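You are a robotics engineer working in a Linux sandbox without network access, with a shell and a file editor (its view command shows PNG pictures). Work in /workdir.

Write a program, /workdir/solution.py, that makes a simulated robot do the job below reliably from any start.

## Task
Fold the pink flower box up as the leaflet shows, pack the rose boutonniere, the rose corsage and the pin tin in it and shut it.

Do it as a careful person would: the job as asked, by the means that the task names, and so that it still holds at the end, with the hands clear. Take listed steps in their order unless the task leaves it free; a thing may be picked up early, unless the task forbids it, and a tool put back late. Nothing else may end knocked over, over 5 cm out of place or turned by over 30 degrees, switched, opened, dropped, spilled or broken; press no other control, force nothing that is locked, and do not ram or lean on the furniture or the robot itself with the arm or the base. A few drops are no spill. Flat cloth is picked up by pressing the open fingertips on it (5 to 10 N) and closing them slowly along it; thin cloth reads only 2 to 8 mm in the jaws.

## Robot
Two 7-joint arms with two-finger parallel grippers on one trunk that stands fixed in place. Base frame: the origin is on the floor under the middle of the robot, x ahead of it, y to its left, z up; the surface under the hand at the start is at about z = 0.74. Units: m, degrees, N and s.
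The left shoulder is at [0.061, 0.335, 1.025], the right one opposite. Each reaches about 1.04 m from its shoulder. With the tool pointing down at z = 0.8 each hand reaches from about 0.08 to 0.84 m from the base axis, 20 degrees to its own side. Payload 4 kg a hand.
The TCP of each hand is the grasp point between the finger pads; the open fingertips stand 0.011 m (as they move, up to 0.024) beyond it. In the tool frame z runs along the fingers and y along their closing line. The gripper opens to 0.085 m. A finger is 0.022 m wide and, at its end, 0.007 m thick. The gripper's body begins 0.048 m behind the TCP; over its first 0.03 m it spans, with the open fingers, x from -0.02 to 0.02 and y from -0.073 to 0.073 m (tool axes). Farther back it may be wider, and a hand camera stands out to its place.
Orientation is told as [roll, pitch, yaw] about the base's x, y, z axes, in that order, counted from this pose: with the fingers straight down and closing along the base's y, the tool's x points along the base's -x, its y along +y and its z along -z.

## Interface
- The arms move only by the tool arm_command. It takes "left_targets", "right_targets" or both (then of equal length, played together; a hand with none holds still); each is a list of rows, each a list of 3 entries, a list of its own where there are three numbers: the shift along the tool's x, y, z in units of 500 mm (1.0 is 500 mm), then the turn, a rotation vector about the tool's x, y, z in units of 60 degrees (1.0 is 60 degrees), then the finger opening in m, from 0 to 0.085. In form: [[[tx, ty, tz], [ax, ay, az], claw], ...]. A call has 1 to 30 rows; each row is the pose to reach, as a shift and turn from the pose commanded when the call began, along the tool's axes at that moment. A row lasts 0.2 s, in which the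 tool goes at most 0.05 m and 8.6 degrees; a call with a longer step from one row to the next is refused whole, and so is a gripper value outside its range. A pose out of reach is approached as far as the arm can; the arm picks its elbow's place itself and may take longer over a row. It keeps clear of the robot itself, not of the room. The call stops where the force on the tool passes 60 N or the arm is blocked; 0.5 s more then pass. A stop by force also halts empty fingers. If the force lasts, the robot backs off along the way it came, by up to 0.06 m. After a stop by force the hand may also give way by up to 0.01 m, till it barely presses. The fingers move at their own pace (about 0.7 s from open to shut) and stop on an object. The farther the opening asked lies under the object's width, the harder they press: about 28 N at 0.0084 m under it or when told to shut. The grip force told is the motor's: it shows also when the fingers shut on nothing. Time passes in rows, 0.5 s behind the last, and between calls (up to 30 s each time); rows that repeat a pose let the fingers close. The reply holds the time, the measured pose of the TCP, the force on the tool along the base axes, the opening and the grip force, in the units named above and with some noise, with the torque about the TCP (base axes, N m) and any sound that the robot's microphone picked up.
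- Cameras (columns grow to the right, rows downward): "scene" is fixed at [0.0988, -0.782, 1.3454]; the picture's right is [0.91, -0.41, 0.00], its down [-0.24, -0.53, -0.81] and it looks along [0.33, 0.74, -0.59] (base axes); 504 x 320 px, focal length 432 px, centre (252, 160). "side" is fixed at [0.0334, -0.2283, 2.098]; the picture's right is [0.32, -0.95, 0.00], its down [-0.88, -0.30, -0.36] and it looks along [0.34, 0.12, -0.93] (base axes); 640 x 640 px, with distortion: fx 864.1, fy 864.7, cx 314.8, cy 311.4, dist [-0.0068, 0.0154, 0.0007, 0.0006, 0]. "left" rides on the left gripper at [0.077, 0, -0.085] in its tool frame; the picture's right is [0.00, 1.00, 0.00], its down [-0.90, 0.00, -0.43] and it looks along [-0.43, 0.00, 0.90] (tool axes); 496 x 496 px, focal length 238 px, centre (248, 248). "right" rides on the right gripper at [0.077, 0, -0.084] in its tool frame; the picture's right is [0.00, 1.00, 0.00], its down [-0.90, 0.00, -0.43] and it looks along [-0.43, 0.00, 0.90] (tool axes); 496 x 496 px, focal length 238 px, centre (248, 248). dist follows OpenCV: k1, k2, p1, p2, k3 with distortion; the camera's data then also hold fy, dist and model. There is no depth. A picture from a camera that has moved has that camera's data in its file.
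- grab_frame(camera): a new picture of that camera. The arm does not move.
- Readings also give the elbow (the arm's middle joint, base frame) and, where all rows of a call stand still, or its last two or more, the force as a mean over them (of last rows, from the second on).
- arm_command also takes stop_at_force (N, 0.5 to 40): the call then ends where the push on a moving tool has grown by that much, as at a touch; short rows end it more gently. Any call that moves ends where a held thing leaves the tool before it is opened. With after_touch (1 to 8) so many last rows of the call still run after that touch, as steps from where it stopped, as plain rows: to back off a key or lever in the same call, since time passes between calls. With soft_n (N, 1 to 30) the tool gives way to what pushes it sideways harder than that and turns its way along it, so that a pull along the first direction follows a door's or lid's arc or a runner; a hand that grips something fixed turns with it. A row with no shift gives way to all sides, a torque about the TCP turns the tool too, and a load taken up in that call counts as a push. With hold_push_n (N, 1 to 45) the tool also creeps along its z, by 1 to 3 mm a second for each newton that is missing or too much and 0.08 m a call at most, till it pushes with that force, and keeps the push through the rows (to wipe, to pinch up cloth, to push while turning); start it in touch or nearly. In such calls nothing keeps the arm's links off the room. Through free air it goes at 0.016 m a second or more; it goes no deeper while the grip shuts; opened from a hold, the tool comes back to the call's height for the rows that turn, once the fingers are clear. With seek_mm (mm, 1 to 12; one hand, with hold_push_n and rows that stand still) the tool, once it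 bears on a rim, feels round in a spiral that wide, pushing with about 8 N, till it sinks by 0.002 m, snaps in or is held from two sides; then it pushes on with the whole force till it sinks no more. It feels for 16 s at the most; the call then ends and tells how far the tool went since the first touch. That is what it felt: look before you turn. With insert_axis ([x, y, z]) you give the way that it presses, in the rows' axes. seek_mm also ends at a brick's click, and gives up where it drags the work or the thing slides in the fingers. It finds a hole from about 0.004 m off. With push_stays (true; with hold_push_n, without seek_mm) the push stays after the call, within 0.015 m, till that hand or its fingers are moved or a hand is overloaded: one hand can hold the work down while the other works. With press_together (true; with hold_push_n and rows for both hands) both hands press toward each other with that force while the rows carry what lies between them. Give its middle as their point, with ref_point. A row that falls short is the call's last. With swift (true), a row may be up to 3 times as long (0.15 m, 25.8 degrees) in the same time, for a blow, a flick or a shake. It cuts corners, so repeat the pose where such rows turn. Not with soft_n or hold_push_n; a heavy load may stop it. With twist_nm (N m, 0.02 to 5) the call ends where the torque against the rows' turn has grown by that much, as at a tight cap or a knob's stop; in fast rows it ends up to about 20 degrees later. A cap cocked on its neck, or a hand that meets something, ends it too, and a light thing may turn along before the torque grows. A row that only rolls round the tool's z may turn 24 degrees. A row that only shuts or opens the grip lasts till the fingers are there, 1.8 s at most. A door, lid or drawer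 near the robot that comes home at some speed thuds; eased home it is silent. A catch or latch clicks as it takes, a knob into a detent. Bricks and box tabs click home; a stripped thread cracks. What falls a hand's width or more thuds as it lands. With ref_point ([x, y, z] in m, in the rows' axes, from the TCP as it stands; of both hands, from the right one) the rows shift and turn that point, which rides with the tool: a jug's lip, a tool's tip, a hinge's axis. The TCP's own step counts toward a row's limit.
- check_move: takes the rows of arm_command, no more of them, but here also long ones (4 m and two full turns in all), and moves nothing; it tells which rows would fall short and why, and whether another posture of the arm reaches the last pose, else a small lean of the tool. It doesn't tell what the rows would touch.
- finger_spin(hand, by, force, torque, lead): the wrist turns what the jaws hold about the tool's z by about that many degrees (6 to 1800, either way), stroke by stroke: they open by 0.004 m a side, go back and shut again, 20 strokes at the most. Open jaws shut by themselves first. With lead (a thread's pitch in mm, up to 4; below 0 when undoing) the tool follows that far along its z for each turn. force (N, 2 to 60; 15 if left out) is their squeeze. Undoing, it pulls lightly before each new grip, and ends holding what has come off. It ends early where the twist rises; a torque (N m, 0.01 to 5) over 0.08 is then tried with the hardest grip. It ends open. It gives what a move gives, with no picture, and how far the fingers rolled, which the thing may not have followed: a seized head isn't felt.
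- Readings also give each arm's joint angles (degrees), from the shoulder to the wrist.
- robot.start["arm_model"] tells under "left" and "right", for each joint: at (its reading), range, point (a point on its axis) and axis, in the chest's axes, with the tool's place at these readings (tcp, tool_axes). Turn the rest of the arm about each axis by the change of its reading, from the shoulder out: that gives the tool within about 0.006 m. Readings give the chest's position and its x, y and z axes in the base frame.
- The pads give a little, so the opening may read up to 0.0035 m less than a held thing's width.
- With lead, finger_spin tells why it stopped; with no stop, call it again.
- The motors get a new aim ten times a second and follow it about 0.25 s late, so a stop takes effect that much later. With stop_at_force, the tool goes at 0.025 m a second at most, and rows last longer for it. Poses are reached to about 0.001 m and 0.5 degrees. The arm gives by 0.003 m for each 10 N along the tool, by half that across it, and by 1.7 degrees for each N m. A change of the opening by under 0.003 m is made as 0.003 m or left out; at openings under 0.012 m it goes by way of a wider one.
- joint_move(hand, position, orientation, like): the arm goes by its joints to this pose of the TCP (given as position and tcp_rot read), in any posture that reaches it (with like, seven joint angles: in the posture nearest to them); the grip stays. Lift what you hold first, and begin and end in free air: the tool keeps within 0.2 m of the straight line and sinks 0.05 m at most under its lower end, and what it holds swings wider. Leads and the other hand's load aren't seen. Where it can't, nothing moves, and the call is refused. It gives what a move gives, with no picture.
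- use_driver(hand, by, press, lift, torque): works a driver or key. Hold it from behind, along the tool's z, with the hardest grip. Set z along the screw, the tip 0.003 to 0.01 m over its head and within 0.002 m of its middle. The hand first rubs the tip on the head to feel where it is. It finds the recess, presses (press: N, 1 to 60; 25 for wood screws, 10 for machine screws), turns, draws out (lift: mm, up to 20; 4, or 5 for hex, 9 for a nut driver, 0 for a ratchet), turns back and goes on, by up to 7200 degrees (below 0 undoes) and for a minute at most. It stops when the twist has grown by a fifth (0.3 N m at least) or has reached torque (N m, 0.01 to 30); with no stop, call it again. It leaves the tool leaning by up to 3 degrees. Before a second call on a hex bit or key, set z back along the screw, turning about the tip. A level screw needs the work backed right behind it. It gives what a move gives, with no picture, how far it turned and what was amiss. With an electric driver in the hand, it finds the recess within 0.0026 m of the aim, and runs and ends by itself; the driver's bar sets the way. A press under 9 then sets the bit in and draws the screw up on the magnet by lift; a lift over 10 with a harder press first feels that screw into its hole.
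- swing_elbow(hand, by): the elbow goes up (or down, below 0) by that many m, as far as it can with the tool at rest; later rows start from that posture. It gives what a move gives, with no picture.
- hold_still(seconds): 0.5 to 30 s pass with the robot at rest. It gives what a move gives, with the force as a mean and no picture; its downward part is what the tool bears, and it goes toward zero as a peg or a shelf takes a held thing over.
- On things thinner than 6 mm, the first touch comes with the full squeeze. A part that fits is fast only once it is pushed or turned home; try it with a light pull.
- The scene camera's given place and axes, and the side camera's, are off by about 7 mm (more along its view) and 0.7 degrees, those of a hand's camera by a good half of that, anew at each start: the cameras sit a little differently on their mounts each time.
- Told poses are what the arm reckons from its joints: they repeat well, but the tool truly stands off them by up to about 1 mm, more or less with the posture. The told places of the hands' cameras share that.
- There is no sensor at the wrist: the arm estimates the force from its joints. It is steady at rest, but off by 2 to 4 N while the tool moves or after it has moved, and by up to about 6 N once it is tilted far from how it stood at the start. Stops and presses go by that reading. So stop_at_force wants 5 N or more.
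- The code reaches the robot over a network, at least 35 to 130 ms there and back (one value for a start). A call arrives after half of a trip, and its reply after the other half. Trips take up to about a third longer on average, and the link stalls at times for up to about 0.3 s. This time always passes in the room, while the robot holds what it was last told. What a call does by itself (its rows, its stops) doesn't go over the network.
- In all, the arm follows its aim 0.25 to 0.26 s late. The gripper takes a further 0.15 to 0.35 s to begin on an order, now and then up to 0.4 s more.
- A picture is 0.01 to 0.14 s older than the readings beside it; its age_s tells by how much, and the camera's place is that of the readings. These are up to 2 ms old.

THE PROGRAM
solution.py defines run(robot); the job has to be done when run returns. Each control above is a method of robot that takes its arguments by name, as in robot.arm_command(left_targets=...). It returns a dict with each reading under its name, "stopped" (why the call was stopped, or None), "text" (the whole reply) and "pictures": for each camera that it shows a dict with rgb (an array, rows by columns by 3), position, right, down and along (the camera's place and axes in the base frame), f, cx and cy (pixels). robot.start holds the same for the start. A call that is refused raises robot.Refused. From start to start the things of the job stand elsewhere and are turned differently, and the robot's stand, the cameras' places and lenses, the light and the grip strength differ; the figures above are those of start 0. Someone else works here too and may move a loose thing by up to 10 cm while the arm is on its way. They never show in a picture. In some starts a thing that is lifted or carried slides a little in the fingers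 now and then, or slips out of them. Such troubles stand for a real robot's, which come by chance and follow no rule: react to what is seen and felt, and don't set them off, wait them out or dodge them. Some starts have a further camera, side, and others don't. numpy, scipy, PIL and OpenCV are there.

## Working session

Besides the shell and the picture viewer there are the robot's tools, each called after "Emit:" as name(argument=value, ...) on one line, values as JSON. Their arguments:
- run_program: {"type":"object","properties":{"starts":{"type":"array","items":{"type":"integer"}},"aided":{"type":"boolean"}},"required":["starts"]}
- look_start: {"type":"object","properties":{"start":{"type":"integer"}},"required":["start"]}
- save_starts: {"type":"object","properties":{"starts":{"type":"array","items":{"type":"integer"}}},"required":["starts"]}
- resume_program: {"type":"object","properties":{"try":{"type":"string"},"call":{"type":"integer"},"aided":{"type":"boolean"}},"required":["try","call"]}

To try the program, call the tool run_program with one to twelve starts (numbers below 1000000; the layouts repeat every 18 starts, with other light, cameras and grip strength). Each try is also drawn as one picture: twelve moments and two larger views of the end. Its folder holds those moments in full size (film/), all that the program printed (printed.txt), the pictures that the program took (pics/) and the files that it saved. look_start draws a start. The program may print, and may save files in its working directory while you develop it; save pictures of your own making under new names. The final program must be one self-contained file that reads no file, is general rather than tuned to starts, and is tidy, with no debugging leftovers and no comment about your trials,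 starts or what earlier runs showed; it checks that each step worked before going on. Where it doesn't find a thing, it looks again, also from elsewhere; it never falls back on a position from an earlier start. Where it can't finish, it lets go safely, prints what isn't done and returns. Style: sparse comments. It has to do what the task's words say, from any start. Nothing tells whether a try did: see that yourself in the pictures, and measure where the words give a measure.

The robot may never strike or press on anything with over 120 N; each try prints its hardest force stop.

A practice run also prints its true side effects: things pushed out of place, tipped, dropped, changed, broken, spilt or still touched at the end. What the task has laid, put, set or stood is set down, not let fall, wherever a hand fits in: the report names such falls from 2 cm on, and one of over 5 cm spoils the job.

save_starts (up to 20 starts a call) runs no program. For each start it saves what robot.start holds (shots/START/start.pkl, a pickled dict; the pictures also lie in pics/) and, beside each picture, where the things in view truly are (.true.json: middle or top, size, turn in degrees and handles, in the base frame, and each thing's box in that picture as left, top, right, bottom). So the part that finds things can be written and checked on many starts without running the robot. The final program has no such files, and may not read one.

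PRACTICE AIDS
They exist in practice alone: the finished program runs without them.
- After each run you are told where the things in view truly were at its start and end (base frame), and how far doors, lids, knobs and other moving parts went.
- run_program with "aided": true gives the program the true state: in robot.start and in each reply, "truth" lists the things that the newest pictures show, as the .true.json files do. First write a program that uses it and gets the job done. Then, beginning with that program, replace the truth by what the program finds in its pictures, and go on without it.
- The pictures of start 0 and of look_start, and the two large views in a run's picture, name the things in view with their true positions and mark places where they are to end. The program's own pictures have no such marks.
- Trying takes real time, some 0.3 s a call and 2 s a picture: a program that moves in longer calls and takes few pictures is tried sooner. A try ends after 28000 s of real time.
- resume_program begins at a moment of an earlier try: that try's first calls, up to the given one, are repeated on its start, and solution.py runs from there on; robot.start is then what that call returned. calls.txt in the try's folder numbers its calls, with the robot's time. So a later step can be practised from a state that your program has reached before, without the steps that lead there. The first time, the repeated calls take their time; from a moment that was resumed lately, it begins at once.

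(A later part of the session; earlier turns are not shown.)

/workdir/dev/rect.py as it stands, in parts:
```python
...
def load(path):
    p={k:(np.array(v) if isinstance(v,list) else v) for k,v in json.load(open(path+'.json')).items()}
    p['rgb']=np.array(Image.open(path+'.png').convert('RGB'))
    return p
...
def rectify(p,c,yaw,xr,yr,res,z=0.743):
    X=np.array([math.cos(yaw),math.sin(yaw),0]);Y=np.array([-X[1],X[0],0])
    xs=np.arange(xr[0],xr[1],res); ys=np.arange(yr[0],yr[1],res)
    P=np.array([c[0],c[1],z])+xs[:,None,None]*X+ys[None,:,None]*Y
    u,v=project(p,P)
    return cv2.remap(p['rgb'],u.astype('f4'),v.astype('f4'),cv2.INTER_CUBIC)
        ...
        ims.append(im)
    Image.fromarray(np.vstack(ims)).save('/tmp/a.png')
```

Emit:
run_program(starts=[0], aided=true)

```text
start 0: the program ran to its end; ended at 45 s after 27 calls; force stops 0; side effects: wedding box is still touched; picture: runs/008_start0/film.png
truly, at the start (base frame, m): pink flower box middle [0.463, -0.114, 0.741], turned -14.0 degrees; rose boutonniere middle [0.449, -0.391, 0.753], turned 7.0 degrees; pink flower box inside top [0.464, -0.113, 0.743], turned -14.0 degrees; rose corsage middle [0.588, 0.284, 0.755], turned 21.0 degrees; pin tin middle [0.357, -0.377, 0.75], turned -62.0 degrees; pink flower box left lid wing middle [0.414, 0.124, 0.741], turned to 0.0 degrees (shut 90.0, open 0.0); pink flower box lid middle [0.515, 0.096, 0.741], turned to 0.0 degrees (shut 90.0, open 0.0); pink flower box left back ear middle [0.377, 0.018, 0.741], turned to 0.0 degrees (shut 90.0, open 0.0); pink flower box back wall middle [0.49, -0.007, 0.741], turned to -0.0 degrees (shut 90.0, open 0.0); pink flower box lid flap middle [0.539, 0.194, 0.741], turned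 to 0.0 degrees (shut 90.0, open 0.0); pink flower box right lid wing middle [0.617, 0.074, 0.741], turned to 0.0 degrees (shut 90.0, open 0.0); pink flower box inner wall middle [0.421, -0.284, 0.741], turned to -0.0 degrees (shut 90.0, open 0.0); pink flower box wall top middle [0.429, -0.253, 0.741], turned to -0.0 degrees (shut 90.0, open 0.0); pink flower box right back ear middle [0.601, -0.037, 0.741], turned to 0.0 degrees (shut 90.0, open 0.0); pink flower box front wall middle [0.437, -0.222, 0.741], turned to -0.0 degrees (shut 90.0, open 0.0); pink flower box left side middle [0.351, -0.086, 0.741], turned to -0.0 degrees (shut 90.0, open 0.0)
truly, at the end (base frame, m): pink flower box middle [0.466, -0.115, 0.741], turned -13.0 degrees; rose boutonniere middle [0.449, -0.391, 0.753], turned 7.0 degrees; pink flower box inside top [0.466, -0.114, 0.743], turned -13.0 degrees; rose corsage middle [0.588, 0.284, 0.755], turned 21.0 degrees; pin tin middle [0.357, -0.377, 0.75], turned -62.0 degrees; pink flower box left side middle [0.356, -0.09, 0.754], turned to 25.8 degrees (shut 90.0, open 0.0); pink flower box back wall middle [0.491, -0.007, 0.741], turned to 0.1 degrees (shut 90.0, open 0.0); pink flower box right side middle [0.579, -0.142, 0.741], turned to 0.1 degrees (shut 90.0, open 0.0); pink flower box left front ear middle [0.332, -0.194, 0.754], turned to 0.0 degrees (shut 90.0, open 0.0); pink flower box front wall middle [0.441, -0.223, 0.742], turned to 0.2 degrees (shut 90.0, open 0.0); pink flower box right back ear middle [0.603, -0.037, 0.742], turned to 0.1 degrees (shut 90.0, open 0.0); pink flower box left back ear middle [0.381, 0.015, 0.754], turned to 0.1 degrees (shut 90.0, open 0.0); pink flower box wall top middle [0.433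, -0.255, 0.742], turned to -0.0 degrees (shut 90.0, open 0.0); pink flower box right front ear middle [0.554, -0.246, 0.742], turned to -0.0 degrees (shut 90.0, open 0.0); pink flower box inner wall middle [0.426, -0.286, 0.742], turned to -0.0 degrees (shut 90.0, open 0.0); pink flower box lid middle [0.515, 0.095, 0.742], turned to -0.1 degrees (shut 90.0, open 0.0)
truly, parts that move: pink flower box left lid wing turns from 90 (shut) to 0 (open) degrees: 0 at the start, 0 to 0 on the way, 0 at the end; pink flower box lid turns from 90 (shut) to 0 (open) degrees: 0 at the start, -0.1 to 0 on the way, -0.1 at the end; pink flower box left back ear turns from 90 (shut) to 0 (open) degrees: 0 at the start, 0 to 0.1 on the way, 0.1 at the end; pink flower box back wall turns from 90 (shut) to 0 (open) degrees: -0 at the start, -0 to 0.1 on the way, 0.1 at the end; pink flower box lid flap turns from 90 (shut) to 0 (open) degrees: 0 at the start, 0 to 0 on the way, 0 at the end; pink flower box right lid wing turns from 90 (shut) to 0 (open) degrees: 0 at the start, 0 to 0 on the way, 0 at the end; pink flower box inner wall turns from 90 (shut) to 0 (open) degrees: -0 at the start, -0 to -0 on the way, -0 at the end; pink flower box wall top turns from 90 (shut) to 0 (open) degrees: -0 at the start, -0 to -0 on the way, -0 at the end
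jump left [  36.   42.   -1.   79.  -23.   53. -100.] [37.0, 41.9, 1.1, 79.5, -23.9, 53.2, -98.8] None
jump right [ 44.  18.  -1. 119.   0.  43. 121.] [45.3, 18.2, 0.4, 119.1, -0.1, 42.6, 121.3] None
hold t 28.8 l tip [10.3  9.9  5.8] F [ 2.2  1.  30. ] gap 0.0 r tip [-162.8  -10.3   14.9] F [1.6 0.2 0.5] gap 0.0 
in t 30.0 r tip [-163.2  -10.4   -0.2] F [ 0.5 -0.1  1.7] gap 0.0 
in t 31.1 r tip [-155.6  -10.3   -0.1] F [-5.1  1.4  2.1] gap 0.0 
in t 32.3 r tip [-155.6  -10.4   -0. ] F [-10.9   1.6   1. ] gap 0.0 
in t 33.5 r tip [-155.1  -10.8   -0.2] F [-14.8   1.6   2.6] gap 0.0 
in t 34.6 l tip [11.4  9.7  5.9] F [ 5.  -0.1 28.7] gap 0.0 r tip [-153.6  -11.6   -0.1] F [-15.7   0.2   4.1] gap 0.0 
    {} [([0.465, -0.115, 0.741], -13.0, 0)]
lift 10 t 36.3 r tip [-152.3  -12.3    7.1] F [-15.4   0.    0. ] gap 0.0 
    {'left side': 7.3} [([0.466, -0.115, 0.741], -13.0, 0)]
lift 20 t 37.9 r tip [-150.6  -12.4   15.9] F [-14.   -0.8   0.4] gap 0.0 
    {'left side': 16.1} [([0.466, -0.115, 0.741], -13.0, 0)]
lift 30 t 39.5 r tip [-146.8  -12.3   25.4] F [-14.9  -1.3   1.3] gap 0.0 
    {'left side': 26.1} [([0.466, -0.115, 0.741], -13.0, 0)]
lift 45 t 41.1 r tip [-138.3  -12.3   38.6] F [-12.   -1.    6.6] gap 0.0 
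    {'left side': 41.9} [([0.466, -0.115, 0.741], -13.0, 0)]
lift 60 t 42.8 r tip [-126.6  -12.1   48.9] F [-9.9 -1.5  8.8] gap 0.0 
    {'left side': 57.4} [([0.466, -0.115, 0.741], -13.0, 0)]
off t 44.7 r tip [-170.6  -10.5   49.7] F [ 1.   1.3 -1. ] gap 0.0 
    {'left side': 25.8} [([0.466, -0.115, 0.741], -13.0, 0)]
```

```bash
cd /workdir; cat > dev/maps.py <<'EOF'
import sys; sys.path.insert(0,'dev')
from rect import *
W=Image.new('RGB',(400*4,250*5))
for s in range(18):
    im=rectify(load(f'shots/{s}/pics/000_side'),(0,0),0,(0.1,1.1),(-0.8,0.8),0.004,z=0.74)[::-1,::-1].copy()
    for x in np.arange(0.2,1.1,0.2):
        v=int((1.1-x)/0.004); cv2.line(im,(0,v),(400,v),(0,0,255),1)
        cv2.putText(im,'%.1f'%x,(2,v-2),0,0.4,(255,255,0))
    cv2.line(im,(200,0),(200,250),(0,0,255),1)
    cv2.putText(im,str(s),(360,20),0,0.7,(255,0,0),2)
    W.paste(Image.fromarray(im),((s%4)*400,(s//4)*250))
W.save('/tmp/a.png')
EOF
python3 dev/maps.py
```

```text
(no output)
```

View /tmp/a.png

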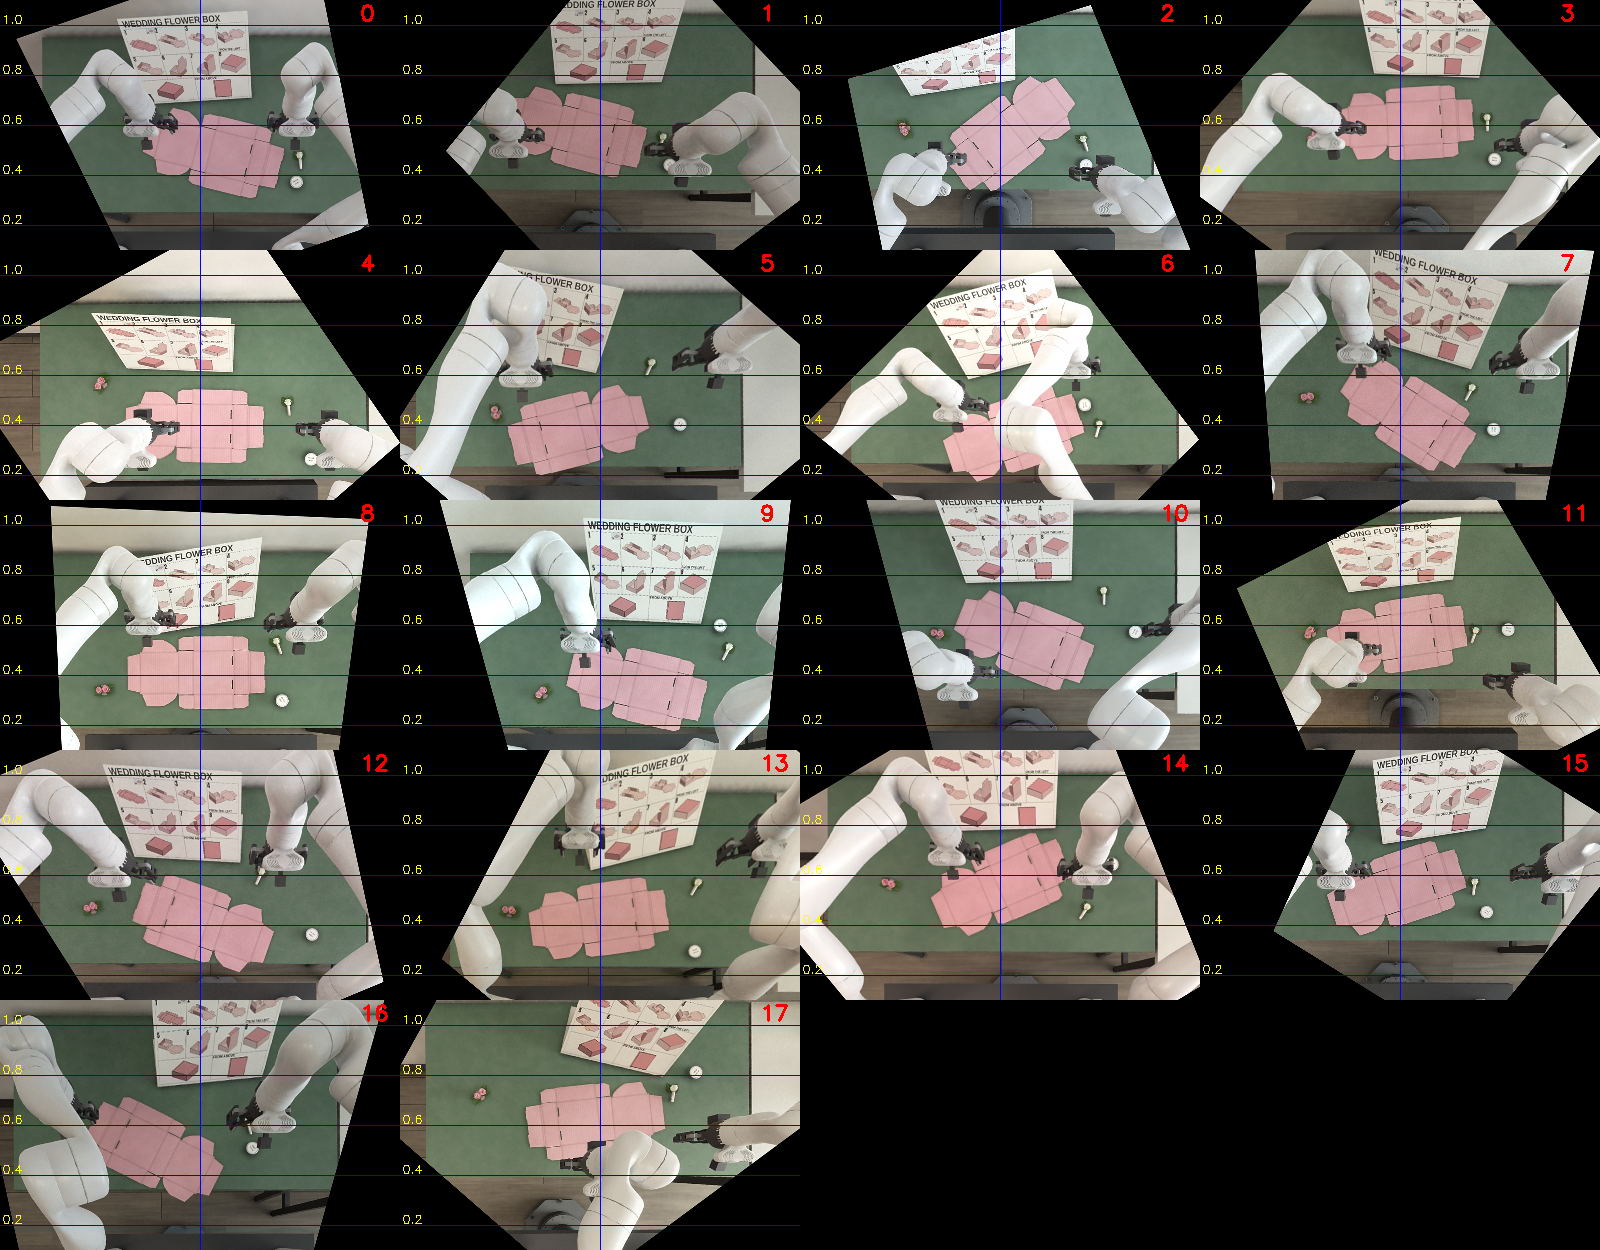

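```bash
cd /workdir; mkdir -p src; cat > src/10_core.py <<'EOF'
"""Folds the pink mailer box as its leaflet shows, packs the flowers and the pin tin, and shuts it."""
import math

import cv2
import numpy as np
from scipy.optimize import least_squares
from scipy.spatial.transform import Rotation as Rot

HANDS = ("left", "right")
DOWN = np.diag([-1.0, 1.0, -1.0])
UP = np.array([0.0, 0.0, 1.0])
OPEN = 0.085


class Trouble(Exception):
    pass


def sin(deg):
    return math.sin(math.radians(deg))


def cos(deg):
    return math.cos(math.radians(deg))


def unit(v):
    v = np.asarray(v, float)
    return v / np.linalg.norm(v)


def rot(axis, deg):
    return Rot.from_rotvec(unit(axis) * math.radians(deg)).as_matrix()


def from_rpy(rpy):
    return Rot.from_euler("xyz", rpy, degrees=True).as_matrix() @ DOWN


def to_rpy(R):
    return Rot.from_matrix(R @ DOWN).as_euler("xyz", degrees=True)


def turn_between(Ra, Rb):
    return math.degrees(Rot.from_matrix(Ra.T @ Rb).magnitude())


def aim(along, camera):
    """Tool axes with the fingers pointing along one direction and the camera standing out toward another."""
    z = unit(along)
    x = unit(camera - z * (z @ camera))
    return np.column_stack([x, np.cross(z, x), z])


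def tip_length(gap):
    """How far the fingertips stand beyond the TCP."""
    return math.sqrt(0.05715 ** 2 - (gap / 2 - 0.0052) ** 2) - 0.0328


def other(hand):
    return HANDS[hand == "left"]


class Chain:
    """An arm's kinematics, from the model that the robot tells."""

    def __init__(self, start, hand):
        model = start["arm_model"][hand]
        C, c = np.array(start["chest axes"]).T, np.array(start["chest position"])
        self.at = np.array(model["at"], float)
        self.limit = np.array(model["range"], float)
        self.point = np.array(model["point"]) @ C.T + c
        self.axis = np.array([unit(C @ a) for a in model["axis"]])
        self.tcp = C @ np.array(model["tcp"]) + c
        self.R = from_rpy(start[hand + "_tcp_rot"])
        self.side = 1 if hand == "left" else -1
        self.shoulder = self.point[1]

    def forward(self, q):
        turns = Rot.from_rotvec(self.axis * np.radians(q - self.at)[:, None]).as_matrix()
        R, t = np.eye(3), np.zeros(3)
        points, axes = np.empty((7, 3)), np.empty((7, 3))
        for i in range(7):
            points[i], axes[i] = R @ self.point[i] + t, R @ self.axis[i]
            t = t + R @ (self.point[i] - turns[i] @ self.point[i])
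            R = R @ turns[i]
        return R @ self.tcp + t, R @ self.R, points, axes

    def solve(self, p, R, seed, swivel=0.0):
        q = np.array(seed, float)
        for _ in range(60):
            fp, fR, points, axes = self.forward(q)
            e = np.r_[p - fp, 0.3 * Rot.from_matrix(R @ fR.T).as_rotvec()]
            J = np.vstack([np.cross(axes, fp - points).T, 0.3 * axes.T])
            inverse = J.T @ np.linalg.inv(J @ J.T + 1e-4 * np.eye(6))
            d = inverse @ e + (np.eye(7) - inverse @ J)[:, 2] * math.radians(swivel - q[2]) * 0.5
            if np.linalg.norm(e) < 3e-4 and np.abs(d).max() < 3e-3:
                break
            q += np.degrees(d * min(1, 0.5 / np.abs(d).max()))
        return q, float(np.linalg.norm(e))

    def posture(self, p, R):
        """Elbow-up joint angles for a pose, or None."""
        wrist = p - 0.31 * R[:, 2] - self.shoulder
        for swivel in (0, -25, 25):
            for roll in (90, -90):
                seed = [-self.side * math.degrees(math.atan2(wrist[1], wrist[0])), 25, swivel, 85, 0, 70, roll]
                q, e = self.solve(p, R, seed, swivel)
                q = (q + 180) % 360 - 180
                if e < 2e-3 and np.all(q > self.limit[:, 0] + 3) and np.all(q < self.limit[:, 1] - 3):
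                    return q
        return None


class Arms:
    """Moves both hands through poses (position, axes, opening) given in the base frame."""

    def __init__(self, robot):
        self.robot = robot
        self.last = robot.start
        self.chain = {h: Chain(robot.start, h) for h in HANDS}
        self.cmd = {h: self.pose(h) for h in HANDS}
        self.claw = {h: min(OPEN, self.gap(h)) for h in HANDS}

    def pose(self, hand):
        return np.array(self.last[hand + "_position"], float), from_rpy(self.last[hand + "_tcp_rot"])

    def gap(self, hand):
        return self.last[hand + "_finger_gap"]

    def force(self, hand):
        return np.array(self.last[hand + "_wrist_force"], float)

    def joints(self, hand):
        return np.array(self.last[hand + "_joint angles"], float)

    def _steps(self, hand, way, step, turn):
        (p, R), claw, poses = self.cmd[hand], self.claw[hand], []
        for q, S, c in way:
            spin = Rot.from_matrix(R.T @ S).as_rotvec()
            n = max(1, math.ceil(max(np.linalg.norm(q - p) / step, math.degrees(np.linalg.norm(spin)) / turn) - 1e-6))
            poses += [(p + (q - p) * k, R @ Rot.from_rotvec(spin * k).as_matrix(), claw + (c - claw) * k)
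                      for k in np.arange(1, n + 1) / n]
            p, R, claw = q, S, c
        return poses

    def _rows(self, hand, poses):
        p, R = self.cmd[hand]
        return [[(R.T @ (q - p) / 0.5).tolist(), (Rot.from_matrix(R.T @ S).as_rotvec() / math.radians(60)).tolist(),
                 float(np.clip(c, 0, OPEN))] for q, S, c in poses]

    def move(self, ways, step=0.03, turn=7.0, rest=0, **options):
        paths = {h: self._steps(h, way, step, turn) for h, way in ways.items()}
        n = max(map(len, paths.values())) + rest
        for path in paths.values():
            path += [path[-1]] * (n - len(path))
        heard = ""
        for part in np.array_split(np.arange(n), math.ceil(n / 30)):
            rows = {h + "_targets": self._rows(h, path[part[0]:part[-1] + 1]) for h, path in paths.items()}
            self.last = self.robot.arm_command(**rows, **options)
            heard += self.last["text"]
            for h, path in paths.items():
                q, S, self.claw[h] = path[part[-1]]
                short = self.last["stopped"] or h + " hand out of reach" in self.last["text"]
                self.cmd[h] = self.pose(h) if short else (q, S)
            if self.last["stopped"]:
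                break
        return heard

    def shift(self, hand, by, step=0.03, rest=0, **options):
        p, R = self.cmd[hand]
        return self.move({hand: [(p + by, R, self.claw[hand])]}, step, rest=rest, **options)

    def grip(self, hand, gap):
        self.move({hand: [(*self.cmd[hand], gap)]}, rest=5)

    def swing(self, hand, pose):
        """Goes to a pose in free air by the joints, into an elbow-up posture."""
        p, R, gap = pose
        like = self.chain[hand].posture(p, R)
        if like is None:
            raise Trouble("a place is out of the %s hand's reach" % hand)
        if abs(gap - self.claw[hand]) > 0.002:
            self.grip(hand, gap)
        self.last = self.robot.joint_move(hand=hand, position=p.tolist(), orientation=to_rpy(R).tolist(), like=like.tolist())
        self.cmd[hand] = self.pose(hand) if self.last["stopped"] else (p, R)


class Frame:
    """The box's axes, in mm: origin under the middle of its floor, Y toward the lid, X across, away from the robot."""

    def __init__(self, origin, heading):
        self.origin = np.array(origin, float)
        self.heading = heading
        Y = np.array([cos(heading), sin(heading), 0.0])
        self.M = np.column_stack([np.cross(Y, UP) * np.sign(Y[1]), Y, UP])

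    def point(self, P):
        return self.origin + np.asarray(P, float) @ self.M.T / 1000

    def local(self, p):
        return (np.asarray(p, float) - self.origin) @ self.M * 1000

    def pose(self, tip, along, camera, gap=0.0):
        R = aim(self.M @ along, self.M @ camera)
        return self.point(tip) - R[:, 2] * tip_length(gap), R, gap

    def moved(self, by):
        return Frame(self.point(by), self.heading)
EOF
cat > dev/harness.py <<'EOF'


import pickle, os


class Tape:
    def __init__(self, robot, resume):
        self.robot, self.log, self.old, self.n = robot, [], [], 0
        self.Refused = robot.Refused
        self.start = robot.start
        if resume:
            d = pickle.load(open('/workdir/runs/%s/tape.pkl' % resume[0], 'rb'))
            self.start, self.old = d['start'], d['log'][:resume[1]]

    def __getattr__(self, name):
        def call(**kw):
            if self.n < len(self.old):
                nm, okw, r = self.old[self.n]
                if nm != name or str(okw)[:4000] != str(kw)[:4000]:
                    if not getattr(Tape, 'warned', 0):
                        _print('TAPE MISMATCH at', self.n + 1, nm, name); Tape.warned = 1
            else:
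                try:
                    r = getattr(self.robot, name)(**kw)
                except self.Refused as e:
                    r = ('refused', str(e))
            self.n += 1
            self.log.append((name, kw, r))
            if isinstance(r, tuple):
                print('REFUSED', name, r[1][:300])
                raise self.Refused(r[1])
            extra = [l[:170] for l in r['text'].split('\n') if not l.startswith(('t:', 'left_', 'right_', 'chest')) and 'joints allow' not in l and l.strip()]
            if extra and name != 'check_move':
                print('  #%d' % self.n, *extra)
            return r
        return call

    def save(self):
        pickle.dump({'start': self.start, 'log': self.log}, open('tape.pkl', 'wb'))


_print = print
TAPE = None


def print(*a):
    if TAPE is None or TAPE.n >= len(TAPE.old):
        _print(*a)


def truth(job, cams=('side',), show=True):
    T = {}
    for c in cams:
        r = job.arms.robot.grab_frame(camera=c)
        T.update({t['name'].replace('pink flower box ', ''): t for t in r.get('truth', [])})
    if show and T:
        b = T.get('pink flower box')
        print('   #%d T' % TAPE.n, ' '.join('%s=%.1f' % (''.join(w[0] for w in n.split()) if n not in ('lid',) else n, t['now']) for n, t in sorted(T.items()) if 'now' in t and abs(t['now']) > 0.9),
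              (np.round(job.box.local(b['centre']), 1), b['yaw'], b['tilt']) if b and getattr(job, 'box', None) else '')
    return T


def true_frame(T):
    b = T['pink flower box']
    c = np.array(b['centre']); h = b['yaw'] + 90
    if 'lid' in T and abs(T['lid']['centre'][2] - 0.741) < 0.002:
        d = np.array(T['lid']['centre']) - c
        h = math.degrees(math.atan2(d[1], d[0]))
    return Frame([c[0], c[1], 0.74], h)


def say(job, tag, hands=HANDS):
    A = job.arms
    print('#%d' % TAPE.n, tag, *['%s %s F%s g%.1f' % (h[0], np.round(job.tip(h), 1), np.round(job.box.M.T @ A.force(h), 1), A.gap(h) * 1000) for h in hands])


def taped(main, resume):
    def run(robot):
        global TAPE
        np.set_printoptions(suppress=True, linewidth=200)
        TAPE = Tape(robot, resume)
        try:
            main(TAPE)
        finally:
            TAPE.save()
    return run
EOF
cat > src/40_fold.py <<'EOF'


CARD = 3.0
HALF_X, HALF_Y = 86.5, 81.6
WALL = 58.4
EAR_Y = 78.3
FINGER = 7.0
SPRING_BACK = 32.0


class Job:
    def __init__(self, robot):
        self.arms = Arms(robot)
        self.box = None
        self.bias = {h: np.zeros(3) for h in HANDS}

    def set_box(self, box):
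        self.box = box
        self.front, self.back = ("right", "left") if box.M[1, 1] > 0 else ("left", "right")

    def end(self, hand):
        """Which end of the box a hand comes from: -1 the front, 1 the lid."""
        return -1 if hand == self.front else 1

    def finger(self, hand, tip, lean=0.0, gap=0.0):
        """A pose with the jaws closing across the box, leaning toward the hand's own end."""
        e = self.end(hand)
        return self.box.pose(tip, [0, -e * sin(lean), -cos(lean)], [0, e * cos(lean), -sin(lean)], gap)

    def tip(self, hand, commanded=False):
        p, R = self.arms.cmd[hand] if commanded else self.arms.pose(hand)
        return self.box.local(p + R[:, 2] * tip_length(self.arms.claw[hand]))

    def force(self, hand):
        return self.box.M.T @ (self.arms.force(hand) - self.bias[hand])

    def tare(self, hand):
        self.bias[hand] = self.arms.force(hand)

    def nudge(self, hand, by, step=0.004):
        self.arms.shift(hand, self.box.M @ np.asarray(by, float) / 1000, step, rest=2)

    def bear(self, hand, want, rounds=4):
        for _ in range(rounds):
            miss = self.force(hand) - want
            if np.abs(miss).max() < 2.5:
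                break
            self.nudge(hand, np.clip(miss * [0.7, 0.7, 0.5], -8, 8))

    def hold(self, hand, x, y, want, lean=20.0):
        floor = CARD + 11 * sin(lean)
        self.arms.move({hand: [self.finger(hand, (x, y, 90), lean), self.finger(hand, (x, y, floor + 5), lean)]}, rest=2)
        self.tare(hand)
        self.nudge(hand, (0, 0, -9))
        self.bear(hand, want)

    def rise(self, hand, z=110):
        self.nudge(hand, (0, 0, z - self.tip(hand, True)[2]), 0.03)

    def find_table(self, hand):
        for _ in range(5):
            if self.force(hand)[2] > 1.5 or self.tip(hand)[2] < -2.5:
                break
            self.nudge(hand, (0, 0, -1.0))

    def push_edge(self, hand, inward, newtons):
        for _ in range(8):
            miss = newtons + self.force(hand) @ inward
            if miss < 1.5:
                return
            self.nudge(hand, inward * min(0.6 * miss, 7.0))
        raise Trouble("the card's edge wasn't felt")

    def raise_panel(self, hand, s, hinge, width, y, y_over, angle):
        """Lifts a flat side or wing by friction on its edge and bends it to an angle."""
        A = self.arms
        inward = np.array([-s, 0.0, 0.0])
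        x = s * (hinge + width + FINGER + 5)
        A.move({hand: [self.finger(hand, (x, y, 90)), self.finger(hand, (x, y, 4))]}, rest=2)
        self.tare(hand)
        self.nudge(hand, (0, 0, -4.5))
        self.find_table(hand)
        say(self, 'table', [hand])
        self.push_edge(hand, inward, 14)
        say(self, 'edge')
        real, cmd = self.tip(hand), self.tip(hand, True)
        give = s * (real[0] - cmd[0])
        hinge = s * real[0] - FINGER - width
        way = []
        for a in range(5, 61, 5):
            squeeze = give * np.interp(a, [30, 60], [1, 0.4])
            way.append(self.finger(hand, (s * (hinge + FINGER + (width - squeeze) * cos(a) + 1.5 * sin(a)), cmd[1],
                                          min(cmd[2], real[2]) + (width - 0.35 * squeeze) * sin(a))))
        A.move({hand: way})
        say(self, 'lifted, hinge %.1f' % hinge)
        self.bend_panel(hand, s, hinge, width, y_over, angle)

    def bend_panel(self, hand, s, hinge, width, y, angle):
        A = self.arms
        r = 0.7 * width
        def at(a):
            return np.array([s * (hinge + r * cos(a) + 1.5 * sin(a) + FINGER), y, 1.5 + r * sin(a) - 1.5 * cos(a)])
        way = [self.finger(hand, at(a), 20) for a in np.linspace(90, angle, 6)]
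        A.move({hand: way}, step=0.008, turn=4, rest=2)
        miss = at(angle) - self.tip(hand)
        self.nudge(hand, miss * [1, 0, 1])
        say(self, 'bent %s' % np.round(at(angle), 1))
        truth(self, [other(hand)])
        A.move({hand: [self.finger(hand, at(a), 20) for a in (100, 80)] + [self.finger(hand, at(80) + (s * 15, 0, 0), 20)]}, step=0.01)
EOF
cat > dev/main.py <<'EOF'


def main(robot):
    J = Job(robot); A = J.arms
    J.set_box(true_frame(truth(J, ('side', 'scene'))))
    F, B = J.front, J.back
    A.swing(B, J.finger(B, (0, 120, 200), 20))
    A.swing(F, J.finger(F, (-150, -60, 200), 0))
    J.hold(B, 0, 5, np.array([6, 0, 30])); say(J, 'hold')
    J.raise_panel(F, -1, HALF_X, WALL, 0, -45, 105)
    truth(J, [B])
    for a in (115, 122):
        J.bend_panel(F, -1, HALF_X - 1, WALL, -45, a)
        truth(J, [B])
    J.rise(F)
    A.move({F: [J.finger(F, (-100, -110, 110), 20), J.finger(F, (157, -110, 110), 10)]})
    J.bear(B, np.array([-6, 0, 30]))
    J.raise_panel(F, 1, HALF_X, WALL, 0, -45, 122)
    truth(J, [B])


run = taped(main, RESUME)
EOF
cat > build.sh <<'EOF'
#!/bin/bash
# usage: build.sh [run_dir call]
cd /workdir
if [ -n "$1" ]; then R="('$1', $2)"; else R=None; fi
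{ cat src/*.py; echo; echo "RESUME = $R"; cat dev/harness.py dev/main.py; } > solution.py
python3 -c "import ast;ast.parse(open('solution.py').read())"
EOF
chmod +x build.sh; ./build.sh
```

```text
(no output)
```

Emit:
run_program(starts=[4], aided=true)

```text
start 4: the program ran to its end; ended at 89 s after 48 calls; force stops 0; side effects: wedding box is still touched; picture: runs/009_start4/film.png
truly, at the start (base frame, m): pink flower box middle [0.4, -0.045, 0.741], turned -1.0 degrees; rose boutonniere middle [0.478, -0.348, 0.753], turned 6.0 degrees; pink flower box inside top [0.4, -0.044, 0.743], turned -1.0 degrees; rose corsage middle [0.573, 0.391, 0.755], turned 154.0 degrees; pin tin middle [0.27, -0.434, 0.75], turned -97.0 degrees; pink flower box back wall middle [0.403, 0.065, 0.741], turned to -0.0 degrees (shut 90.0, open 0.0); pink flower box right back ear middle [0.518, 0.059, 0.741], turned to 0.0 degrees (shut 90.0, open 0.0); pink flower box lid middle [0.406, 0.171, 0.741], turned to 0.0 degrees (shut 90.0, open 0.0); pink flower box right lid wing middle [0.51, 0.172, 0.741], turned to 0.0 degrees (shut 90.0, open 0.0); pink flower box right side middle [0.516, -0.048, 0.741], turned to -0.0 degrees (shut 90.0, open 0.0); pink flower box inner wall middle [0.396, -0.22, 0.741], turned to -0.0 degrees (shut 90.0, open 0.0); flower box leaflet middle [0.719, 0.076, 0.873], turned -93.0 degrees; pink flower box left back ear middle [0.288, 0.065, 0.741], turned to 0.0 degrees (shut 90.0, open 0.0); pink flower box wall top middle [0.397, -0.188, 0.741], turned to -0.0 degrees (shut 90.0, open 0.0); pink flower box left lid wing middle [0.301, 0.177, 0.741], turned to 0.0 degrees (shut 90.0, open 0.0); pink flower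 box left side middle [0.285, -0.042, 0.741], turned to -0.0 degrees (shut 90.0, open 0.0)
truly, at the end (base frame, m): pink flower box middle [0.4, -0.045, 0.741], turned -1.0 degrees; rose boutonniere middle [0.478, -0.348, 0.753], turned 6.0 degrees; pink flower box inside top [0.4, -0.044, 0.743], turned -1.0 degrees; rose corsage middle [0.573, 0.391, 0.755], turned 154.0 degrees; pin tin middle [0.27, -0.434, 0.75], turned -97.0 degrees; pink flower box right side middle [0.515, -0.048, 0.749], turned to 15.2 degrees (shut 90.0, open 0.0); pink flower box right front ear middle [0.512, -0.156, 0.749], turned to -0.0 degrees (shut 90.0, open 0.0); pink flower box back wall middle [0.403, 0.065, 0.741], turned to 0.1 degrees (shut 90.0, open 0.0); pink flower box left side middle [0.286, -0.042, 0.752], turned to 21.9 degrees (shut 90.0, open 0.0); pink flower box front wall middle [0.397, -0.156, 0.742], turned to -0.0 degrees (shut 90.0, open 0.0); pink flower box left back ear middle [0.289, 0.065, 0.752], turned to 0.1 degrees (shut 90.0, open 0.0); pink flower box right back ear middle [0.517, 0.059, 0.749], turned to 0.1 degrees (shut 90.0, open 0.0); pink flower box wall top middle [0.396, -0.189, 0.742], turned to -0.0 degrees (shut 90.0, open 0.0); pink flower box left front ear middle [0.284, -0.15, 0.752], turned to -0.0 degrees (shut 90.0, open 0.0); pink flower box inner wall middle [0.395, -0.22, 0.742], turned to -0.0 degrees (shut 90.0, open 0.0); pink flower box lid middle [0.406, 0.171, 0.742], turned to -0.1 degrees (shut 90.0, open 0.0)
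truly, parts that move: pink flower box back wall turns from 90 (shut) to 0 (open) degrees: -0 at the start, -0 to 0.1 on the way, 0.1 at the end; pink flower box right back ear turns from 90 (shut) to 0 (open) degrees: 0 at the start, 0 to 0.1 on the way, 0.1 at the end; pink flower box lid turns from 90 (shut) to 0 (open) degrees: 0 at the start, -0.1 to 0 on the way, -0.1 at the end; pink flower box right lid wing turns from 90 (shut) to 0 (open) degrees: 0 at the start, 0 to 0 on the way, 0 at the end; pink flower box right side turns from 90 (shut) to 0 (open) degrees: -0 at the start, -0 to 15.2 on the way, 15.2 at the end; pink flower box inner wall turns from 90 (shut) to 0 (open) degrees: -0 at the start, -0 to -0 on the way, -0 at the end; pink flower box left back ear turns from 90 (shut) to 0 (open) degrees: 0 at the start, 0 to 0.1 on the way, 0.1 at the end; pink flower box wall top turns from 90 (shut) to 0 (open) degrees: -0 at the start, -0 to -0 on the way, -0 at the end
  #1 taken
  #2 taken
   #2 T  
#11 hold l [0.1 5.2 6.2] F[ 5.   1.  30.1] g0.0 r [-150.3  -59.6  199.9] F[ 0.7 -2.9 -1.3] g0.0
#13 table r [-157.4    0.3   -0.1] F[ 0.5 -2.5  1.2] g0.0
#16 edge l [0.1 5.2 6.2] F[ 5.2  0.8 29.8] g0.0 r [-148.8   -0.5    0.1] F[-13.4  -2.1   2. ] g0.0
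#17 lifted, hinge 83.4 l [0.2 5.2 6.2] F[ 4.8  1.  30.3] g0.0 r [-119.2    0.2   48.9] F[-0.  -2.4 -1.3] g0.0
#19 bent [-81.3 -45.   41.4] l [0.1 5.2 6.2] F[ 4.8  0.9 30.2] g0.0 r [-81.6 -44.6  41. ] F[ 0.1 -1.2 -0.9] g0.0
  #20 taken
   #20 T ls=21.9 (array([0., 0., 1.]), -1.0, 0)
  #22 taken
   #22 T ls=21.9 (array([0., 0., 1.]), -1.0, 0)
#24 bent [-76.6 -45.   39.2] l [-0.1  5.2  6.2] F[ 4.8  0.9 30.2] g0.0 r [-76.4 -44.6  39.4] F[ 1.4 -3.6  1. ] g0.0
  #25 taken
   #25 T ls=21.9 (array([0., 0., 1.]), -1.0, 0)
  #27 taken
   #27 T ls=21.9 (array([0., 0., 1.]), -1.0, 0)
#29 bent [-72.1 -45.   37. ] l [-0.2  5.2  6.2] F[ 4.7  0.9 30.4] g0.0 r [-71.6 -44.8  36.9] F[ 0.3 -3.2 -1.5] g0.0
  #30 taken
   #30 T ls=21.9 (array([0., 0., 1.]), -1.0, 0)
  #32 taken
   #32 T ls=21.9 (array([0., 0., 1.]), -1.0, 0)
#39 table r [157.1   0.2  -0.1] F[ 0.2 -5.5  5. ] g0.0
#42 edge l [-0.3  5.1  6.2] F[-5.2  1.3 31.9] g0.0 r [149.3  -0.4   1. ] F[12.5 -2.3  0.7] g0.0
#43 lifted, hinge 83.9 l [-0.3  5.1  6.2] F[-5.   1.4 31.4] g0.0 r [119.2   0.7  47.5] F[ 0.5 -2.6 -1. ] g0.0
#45 bent [ 70.5 -45.   37. ] l [-0.3  5.1  6.2] F[-4.9  1.3 31.7] g0.0 r [ 70.  -44.7  36.6] F[ 0.9 -2.5 -1.5] g0.0
  #46 taken
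   #46 T ls=21.9 rs=15.2 (array([0., 0., 1.]), -1.0, 0)
  #48 taken
   #48 T ls=21.9 rs=15.2 (array([0., 0., 1.]), -1.0, 0)
```

```bash
cd /workdir; python3 - <<'EOF'
s=open('src/40_fold.py').read()
a=s.index("        way = []\n        for a in range(5, 61, 5)"); b=s.index("        say(self, 'lifted")
s=s[:a]+"""        way = []
        for a in range(5, 66, 5):
            way.append(self.finger(hand, (s * (hinge + FINGER + (width - give) * cos(a) + 1.5 * sin(a)), cmd[1],
                                          min(cmd[2], real[2]) + (width - 0.7 * give) * sin(a))))
            if a % 10 == 5:
                A.move({hand: way}, rest=1); way = []
                say(self, 'a %d' % a, [hand]); truth(self, [other(hand)])
"""+s[b:]
open('src/40_fold.py','w').write(s)
s=open('dev/harness.py').read()
s=s.replace("and l.strip()]","and l.strip() not in ('', 'taken')]")
open('dev/harness.py','w').write(s)
EOF
./build.sh 009_start4 16
```

```text
(no output)
```

Emit:
resume_program(try="009_start4", call=16, aided=true)

```text
start 4: the program ran to its end; ended at 104 s after 60 calls; force stops 0; side effects: wedding box is still touched; wedding box right side is still touched; picture: runs/010_start4/film.png
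truly, at the start (base frame, m): pink flower box middle [0.4, -0.045, 0.741], turned -1.0 degrees; rose boutonniere middle [0.478, -0.348, 0.753], turned 6.0 degrees; pink flower box inside top [0.4, -0.044, 0.743], turned -1.0 degrees; rose corsage middle [0.573, 0.391, 0.755], turned 154.0 degrees; pin tin middle [0.27, -0.434, 0.75], turned -97.0 degrees; pink flower box back wall middle [0.403, 0.065, 0.741], turned to -0.0 degrees (shut 90.0, open 0.0); pink flower box right back ear middle [0.518, 0.059, 0.741], turned to 0.0 degrees (shut 90.0, open 0.0); pink flower box lid middle [0.406, 0.171, 0.741], turned to 0.0 degrees (shut 90.0, open 0.0); pink flower box right lid wing middle [0.51, 0.172, 0.741], turned to 0.0 degrees (shut 90.0, open 0.0); pink flower box right side middle [0.516, -0.048, 0.741], turned to -0.0 degrees (shut 90.0, open 0.0); pink flower box inner wall middle [0.396, -0.22, 0.741], turned to -0.0 degrees (shut 90.0, open 0.0); flower box leaflet middle [0.719, 0.076, 0.873], turned -93.0 degrees; pink flower box left back ear middle [0.288, 0.065, 0.741], turned to 0.0 degrees (shut 90.0, open 0.0); pink flower box wall top middle [0.397, -0.188, 0.741], turned to -0.0 degrees (shut 90.0, open 0.0); pink flower box left lid wing middle [0.301, 0.177, 0.741], turned to 0.0 degrees (shut 90.0, open 0.0); pink flower box left side middle [0.285, -0.042, 0.741], turned to -0.0 degrees (shut 90.0, open 0.0)
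truly, at the end (base frame, m): pink flower box middle [0.399, -0.046, 0.741], turned -2.0 degrees; rose boutonniere middle [0.478, -0.348, 0.753], turned 6.0 degrees; pink flower box inside top [0.4, -0.044, 0.743], turned -2.0 degrees; rose corsage middle [0.573, 0.391, 0.755], turned 154.0 degrees; pin tin middle [0.27, -0.434, 0.75], turned -97.0 degrees; pink flower box right side middle [0.493, -0.048, 0.77], turned to 76.0 degrees (shut 90.0, open 0.0); pink flower box right front ear middle [0.49, -0.156, 0.77], turned to -0.0 degrees (shut 90.0, open 0.0); pink flower box left side middle [0.303, -0.043, 0.769], turned to 69.8 degrees (shut 90.0, open 0.0); pink flower box back wall middle [0.402, 0.065, 0.741], turned to 0.2 degrees (shut 90.0, open 0.0); pink flower box front wall middle [0.396, -0.156, 0.742], turned to 0.0 degrees (shut 90.0, open 0.0); pink flower box right back ear middle [0.496, 0.059, 0.77], turned to 0.1 degrees (shut 90.0, open 0.0); pink flower box left back ear middle [0.306, 0.064, 0.769], turned to 0.1 degrees (shut 90.0, open 0.0); pink flower box left front ear middle [0.3, -0.151, 0.769], turned to -0.0 degrees (shut 90.0, open 0.0); pink flower box wall top middle [0.396, -0.189, 0.742], turned to -0.0 degrees (shut 90.0, open 0.0); pink flower box inner wall middle [0.395, -0.221, 0.742], turned to -0.0 degrees (shut 90.0, open 0.0); pink flower box lid middle [0.405, 0.17, 0.742], turned to -0.2 degrees (shut 90.0, open 0.0)
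truly, parts that move: pink flower box back wall turns from 90 (shut) to 0 (open) degrees: -0 at the start, -0 to 0.2 on the way, 0.2 at the end; pink flower box right back ear turns from 90 (shut) to 0 (open) degrees: 0 at the start, 0 to 0.1 on the way, 0.1 at the end; pink flower box lid turns from 90 (shut) to 0 (open) degrees: 0 at the start, -0.2 to 0 on the way, -0.2 at the end; pink flower box right lid wing turns from 90 (shut) to 0 (open) degrees: 0 at the start, 0 to 0 on the way, 0 at the end; pink flower box right side turns from 90 (shut) to 0 (open) degrees: -0 at the start, -0 to 126.4 on the way, 76 at the end; pink flower box inner wall turns from 90 (shut) to 0 (open) degrees: -0 at the start, -0 to -0 on the way, -0 at the end; pink flower box left back ear turns from 90 (shut) to 0 (open) degrees: 0 at the start, 0 to 0.1 on the way, 0.1 at the end; pink flower box wall top turns from 90 (shut) to 0 (open) degrees: -0 at the start, -0 to -0 on the way, -0 at the end
., 0., 1.]), -1.0, 0)
#23 a 35 r [-139.6   -0.8   30. ] F[-14.2  -1.2   3.9] g0.0
   #24 T ls=31.5 (array([0., 0., 1.]), -1.0, 0)
#25 a 45 r [-134.1   -0.8   37.7] F[-13.9  -1.9   6.1] g0.0
   #26 T ls=41.0 (array([0., 0., 1.]), -1.0, 0)
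#27 a 55 r [-126.5   -0.8   44.8] F[-11.8  -2.7   7.1] g0.0
   #28 T ls=51.4 (array([0., 0., 1.]), -1.0, 0)
#29 a 65 r [-117.9   -0.9   50.5] F[-9.7 -3.   9.9] g0.0
   #30 T ls=61.7 (array([0., 0., 1.]), -1.0, 0)
#30 lifted, hinge 83.4 l [0.2 5.1 6.2] F[ 5.5  0.8 29.6] g0.0 r [-117.9   -0.9   50.5] F[-9.7 -3.   9.9] g0.0
#32 bent [-81.3 -45.   41.4] l [0.1 4.9 6.3] F[ 5.1  0.5 30. ] g0.0 r [-82.1 -45.4  40.9] F[-1.1 -2.5 -0.1] g0.0
   #33 T ls=110.8 (array([ 0., -1.,  1.]), -1.0, 0)
   #35 T ls=75.4 (array([ 0., -1.,  1.]), -1.0, 0)
#37 bent [-76.6 -45.   39.2] l [-0.   4.9  6.3] F[ 5.   0.6 30.1] g0.0 r [-76.4 -44.6  39.4] F[-1.8 -3.7 -0.6] g0.0
   #38 T ls=117.9 (array([ 0., -1.,  1.]), -1.0, 0)
   #40 T ls=73.6 (array([ 0., -1.,  1.]), -1.0, 0)
#42 bent [-72.1 -45.   37. ] l [-0.   4.9  6.3] F[ 5.   0.6 30.1] g0.0 r [-72.5 -45.   37.4] F[-1.6 -2.5  0.4] g0.0
   #43 T ls=123.3 (array([ 0., -1.,  1.]), -1.0, 0)
   #45 T ls=73.2 (array([ 0., -1.,  1.]), -1.0, 0)
#53 table r [156.9   0.2   0.1] F[ 1.4 -4.6  3.3] g0.0
#57 edge l [-0.3  4.9  6.2] F[-5.   0.9 32.3] g0.0 r [148.7  -0.7   0.8] F[15.4 -1.5 -0.7] g0.0
#58 a 5 r [148.6  -0.8   4.9] F[14.9 -0.8 -1.4] g0.0
   #59 T ls=69.9 rs=4.9 (array([ 0., -1.,  1.]), -1.0, 0)
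#60 a 15 r [146.7  -0.9  14. ] F[14.3 -1.9 -1.6] g0.0
   #61 T ls=69.9 rs=14.1 (array([ 0., -1.,  1.]), -1.0, 0)
#62 a 25 r [143.9  -0.8  23. ] F[15.3 -0.7  2.1] g0.0
   #63 T ls=69.9 rs=23.6 (array([ 0., -1.,  1.]), -1.0, 0)
#64 a 35 r [139.1  -1.   31.3] F[13.5 -1.3  2.8] g0.0
   #65 T ls=69.9 rs=33.1 (array([-1., -1.,  1.]), -1.0, 0)
#66 a 45 r [133.3  -1.2  38.9] F[10.9 -2.   3.3] g0.0
   #67 T ls=69.9 rs=42.7 (array([-1., -1.,  1.]), -1.0, 0)
#68 a 55 r [126.7  -0.9  45. ] F[11.4 -3.   6.1] g0.0
   #69 T ls=69.9 rs=51.5 (array([-1., -1.,  1.]), -1.0, 0)
#70 a 65 r [119.   -0.9  50.5] F[ 8.9 -1.2  7.4] g0.0
   #71 T ls=69.9 rs=61.0 (array([-1., -1.,  1.]), -1.0, 0)
#71 lifted, hinge 83.3 l [-0.8  4.8  6.1] F[-5.2  1.  32.3] g0.0 r [119.   -0.9  50.5] F[ 8.9 -1.2  7.4] g0.0
#73 bent [ 69.9 -45.   37. ] l [-0.7  4.7  6.2] F[-5.1  0.8 32.3] g0.0 r [ 69.6 -45.5  37. ] F[ 2.6 -2.6 -0.2] g0.0
   #74 T ls=69.8 rs=126.4 (array([-1., -1.,  1.]), -2.0, 0)
   #76 T ls=69.8 rs=76.0 (array([-1., -1.,  1.]), -2.0, 0)
```

```bash
cd /workdir; python3 - <<'EOF'
s=open('dev/main.py').read()
s=s.replace("""    truth(J, [B])


run""","""    truth(J, [B])
    J.nudge(F, (20, 0, 0)); truth(J, [B])
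    for a in (135, 150):
        J.bend_panel(F, 1, HALF_X - 1, WALL, -55, a)
        J.nudge(F, (20, 0, 0)); truth(J, [B])
    robot.hold_still(seconds=20); truth(J, [B])


run""")
open('dev/main.py','w').write(s)
EOF
./build.sh 010_start4 76; cat runs/010_start4/calls.txt | tail -2
```

```text
75 104.2 s arm_command
76 104.4 s grab_frame
```

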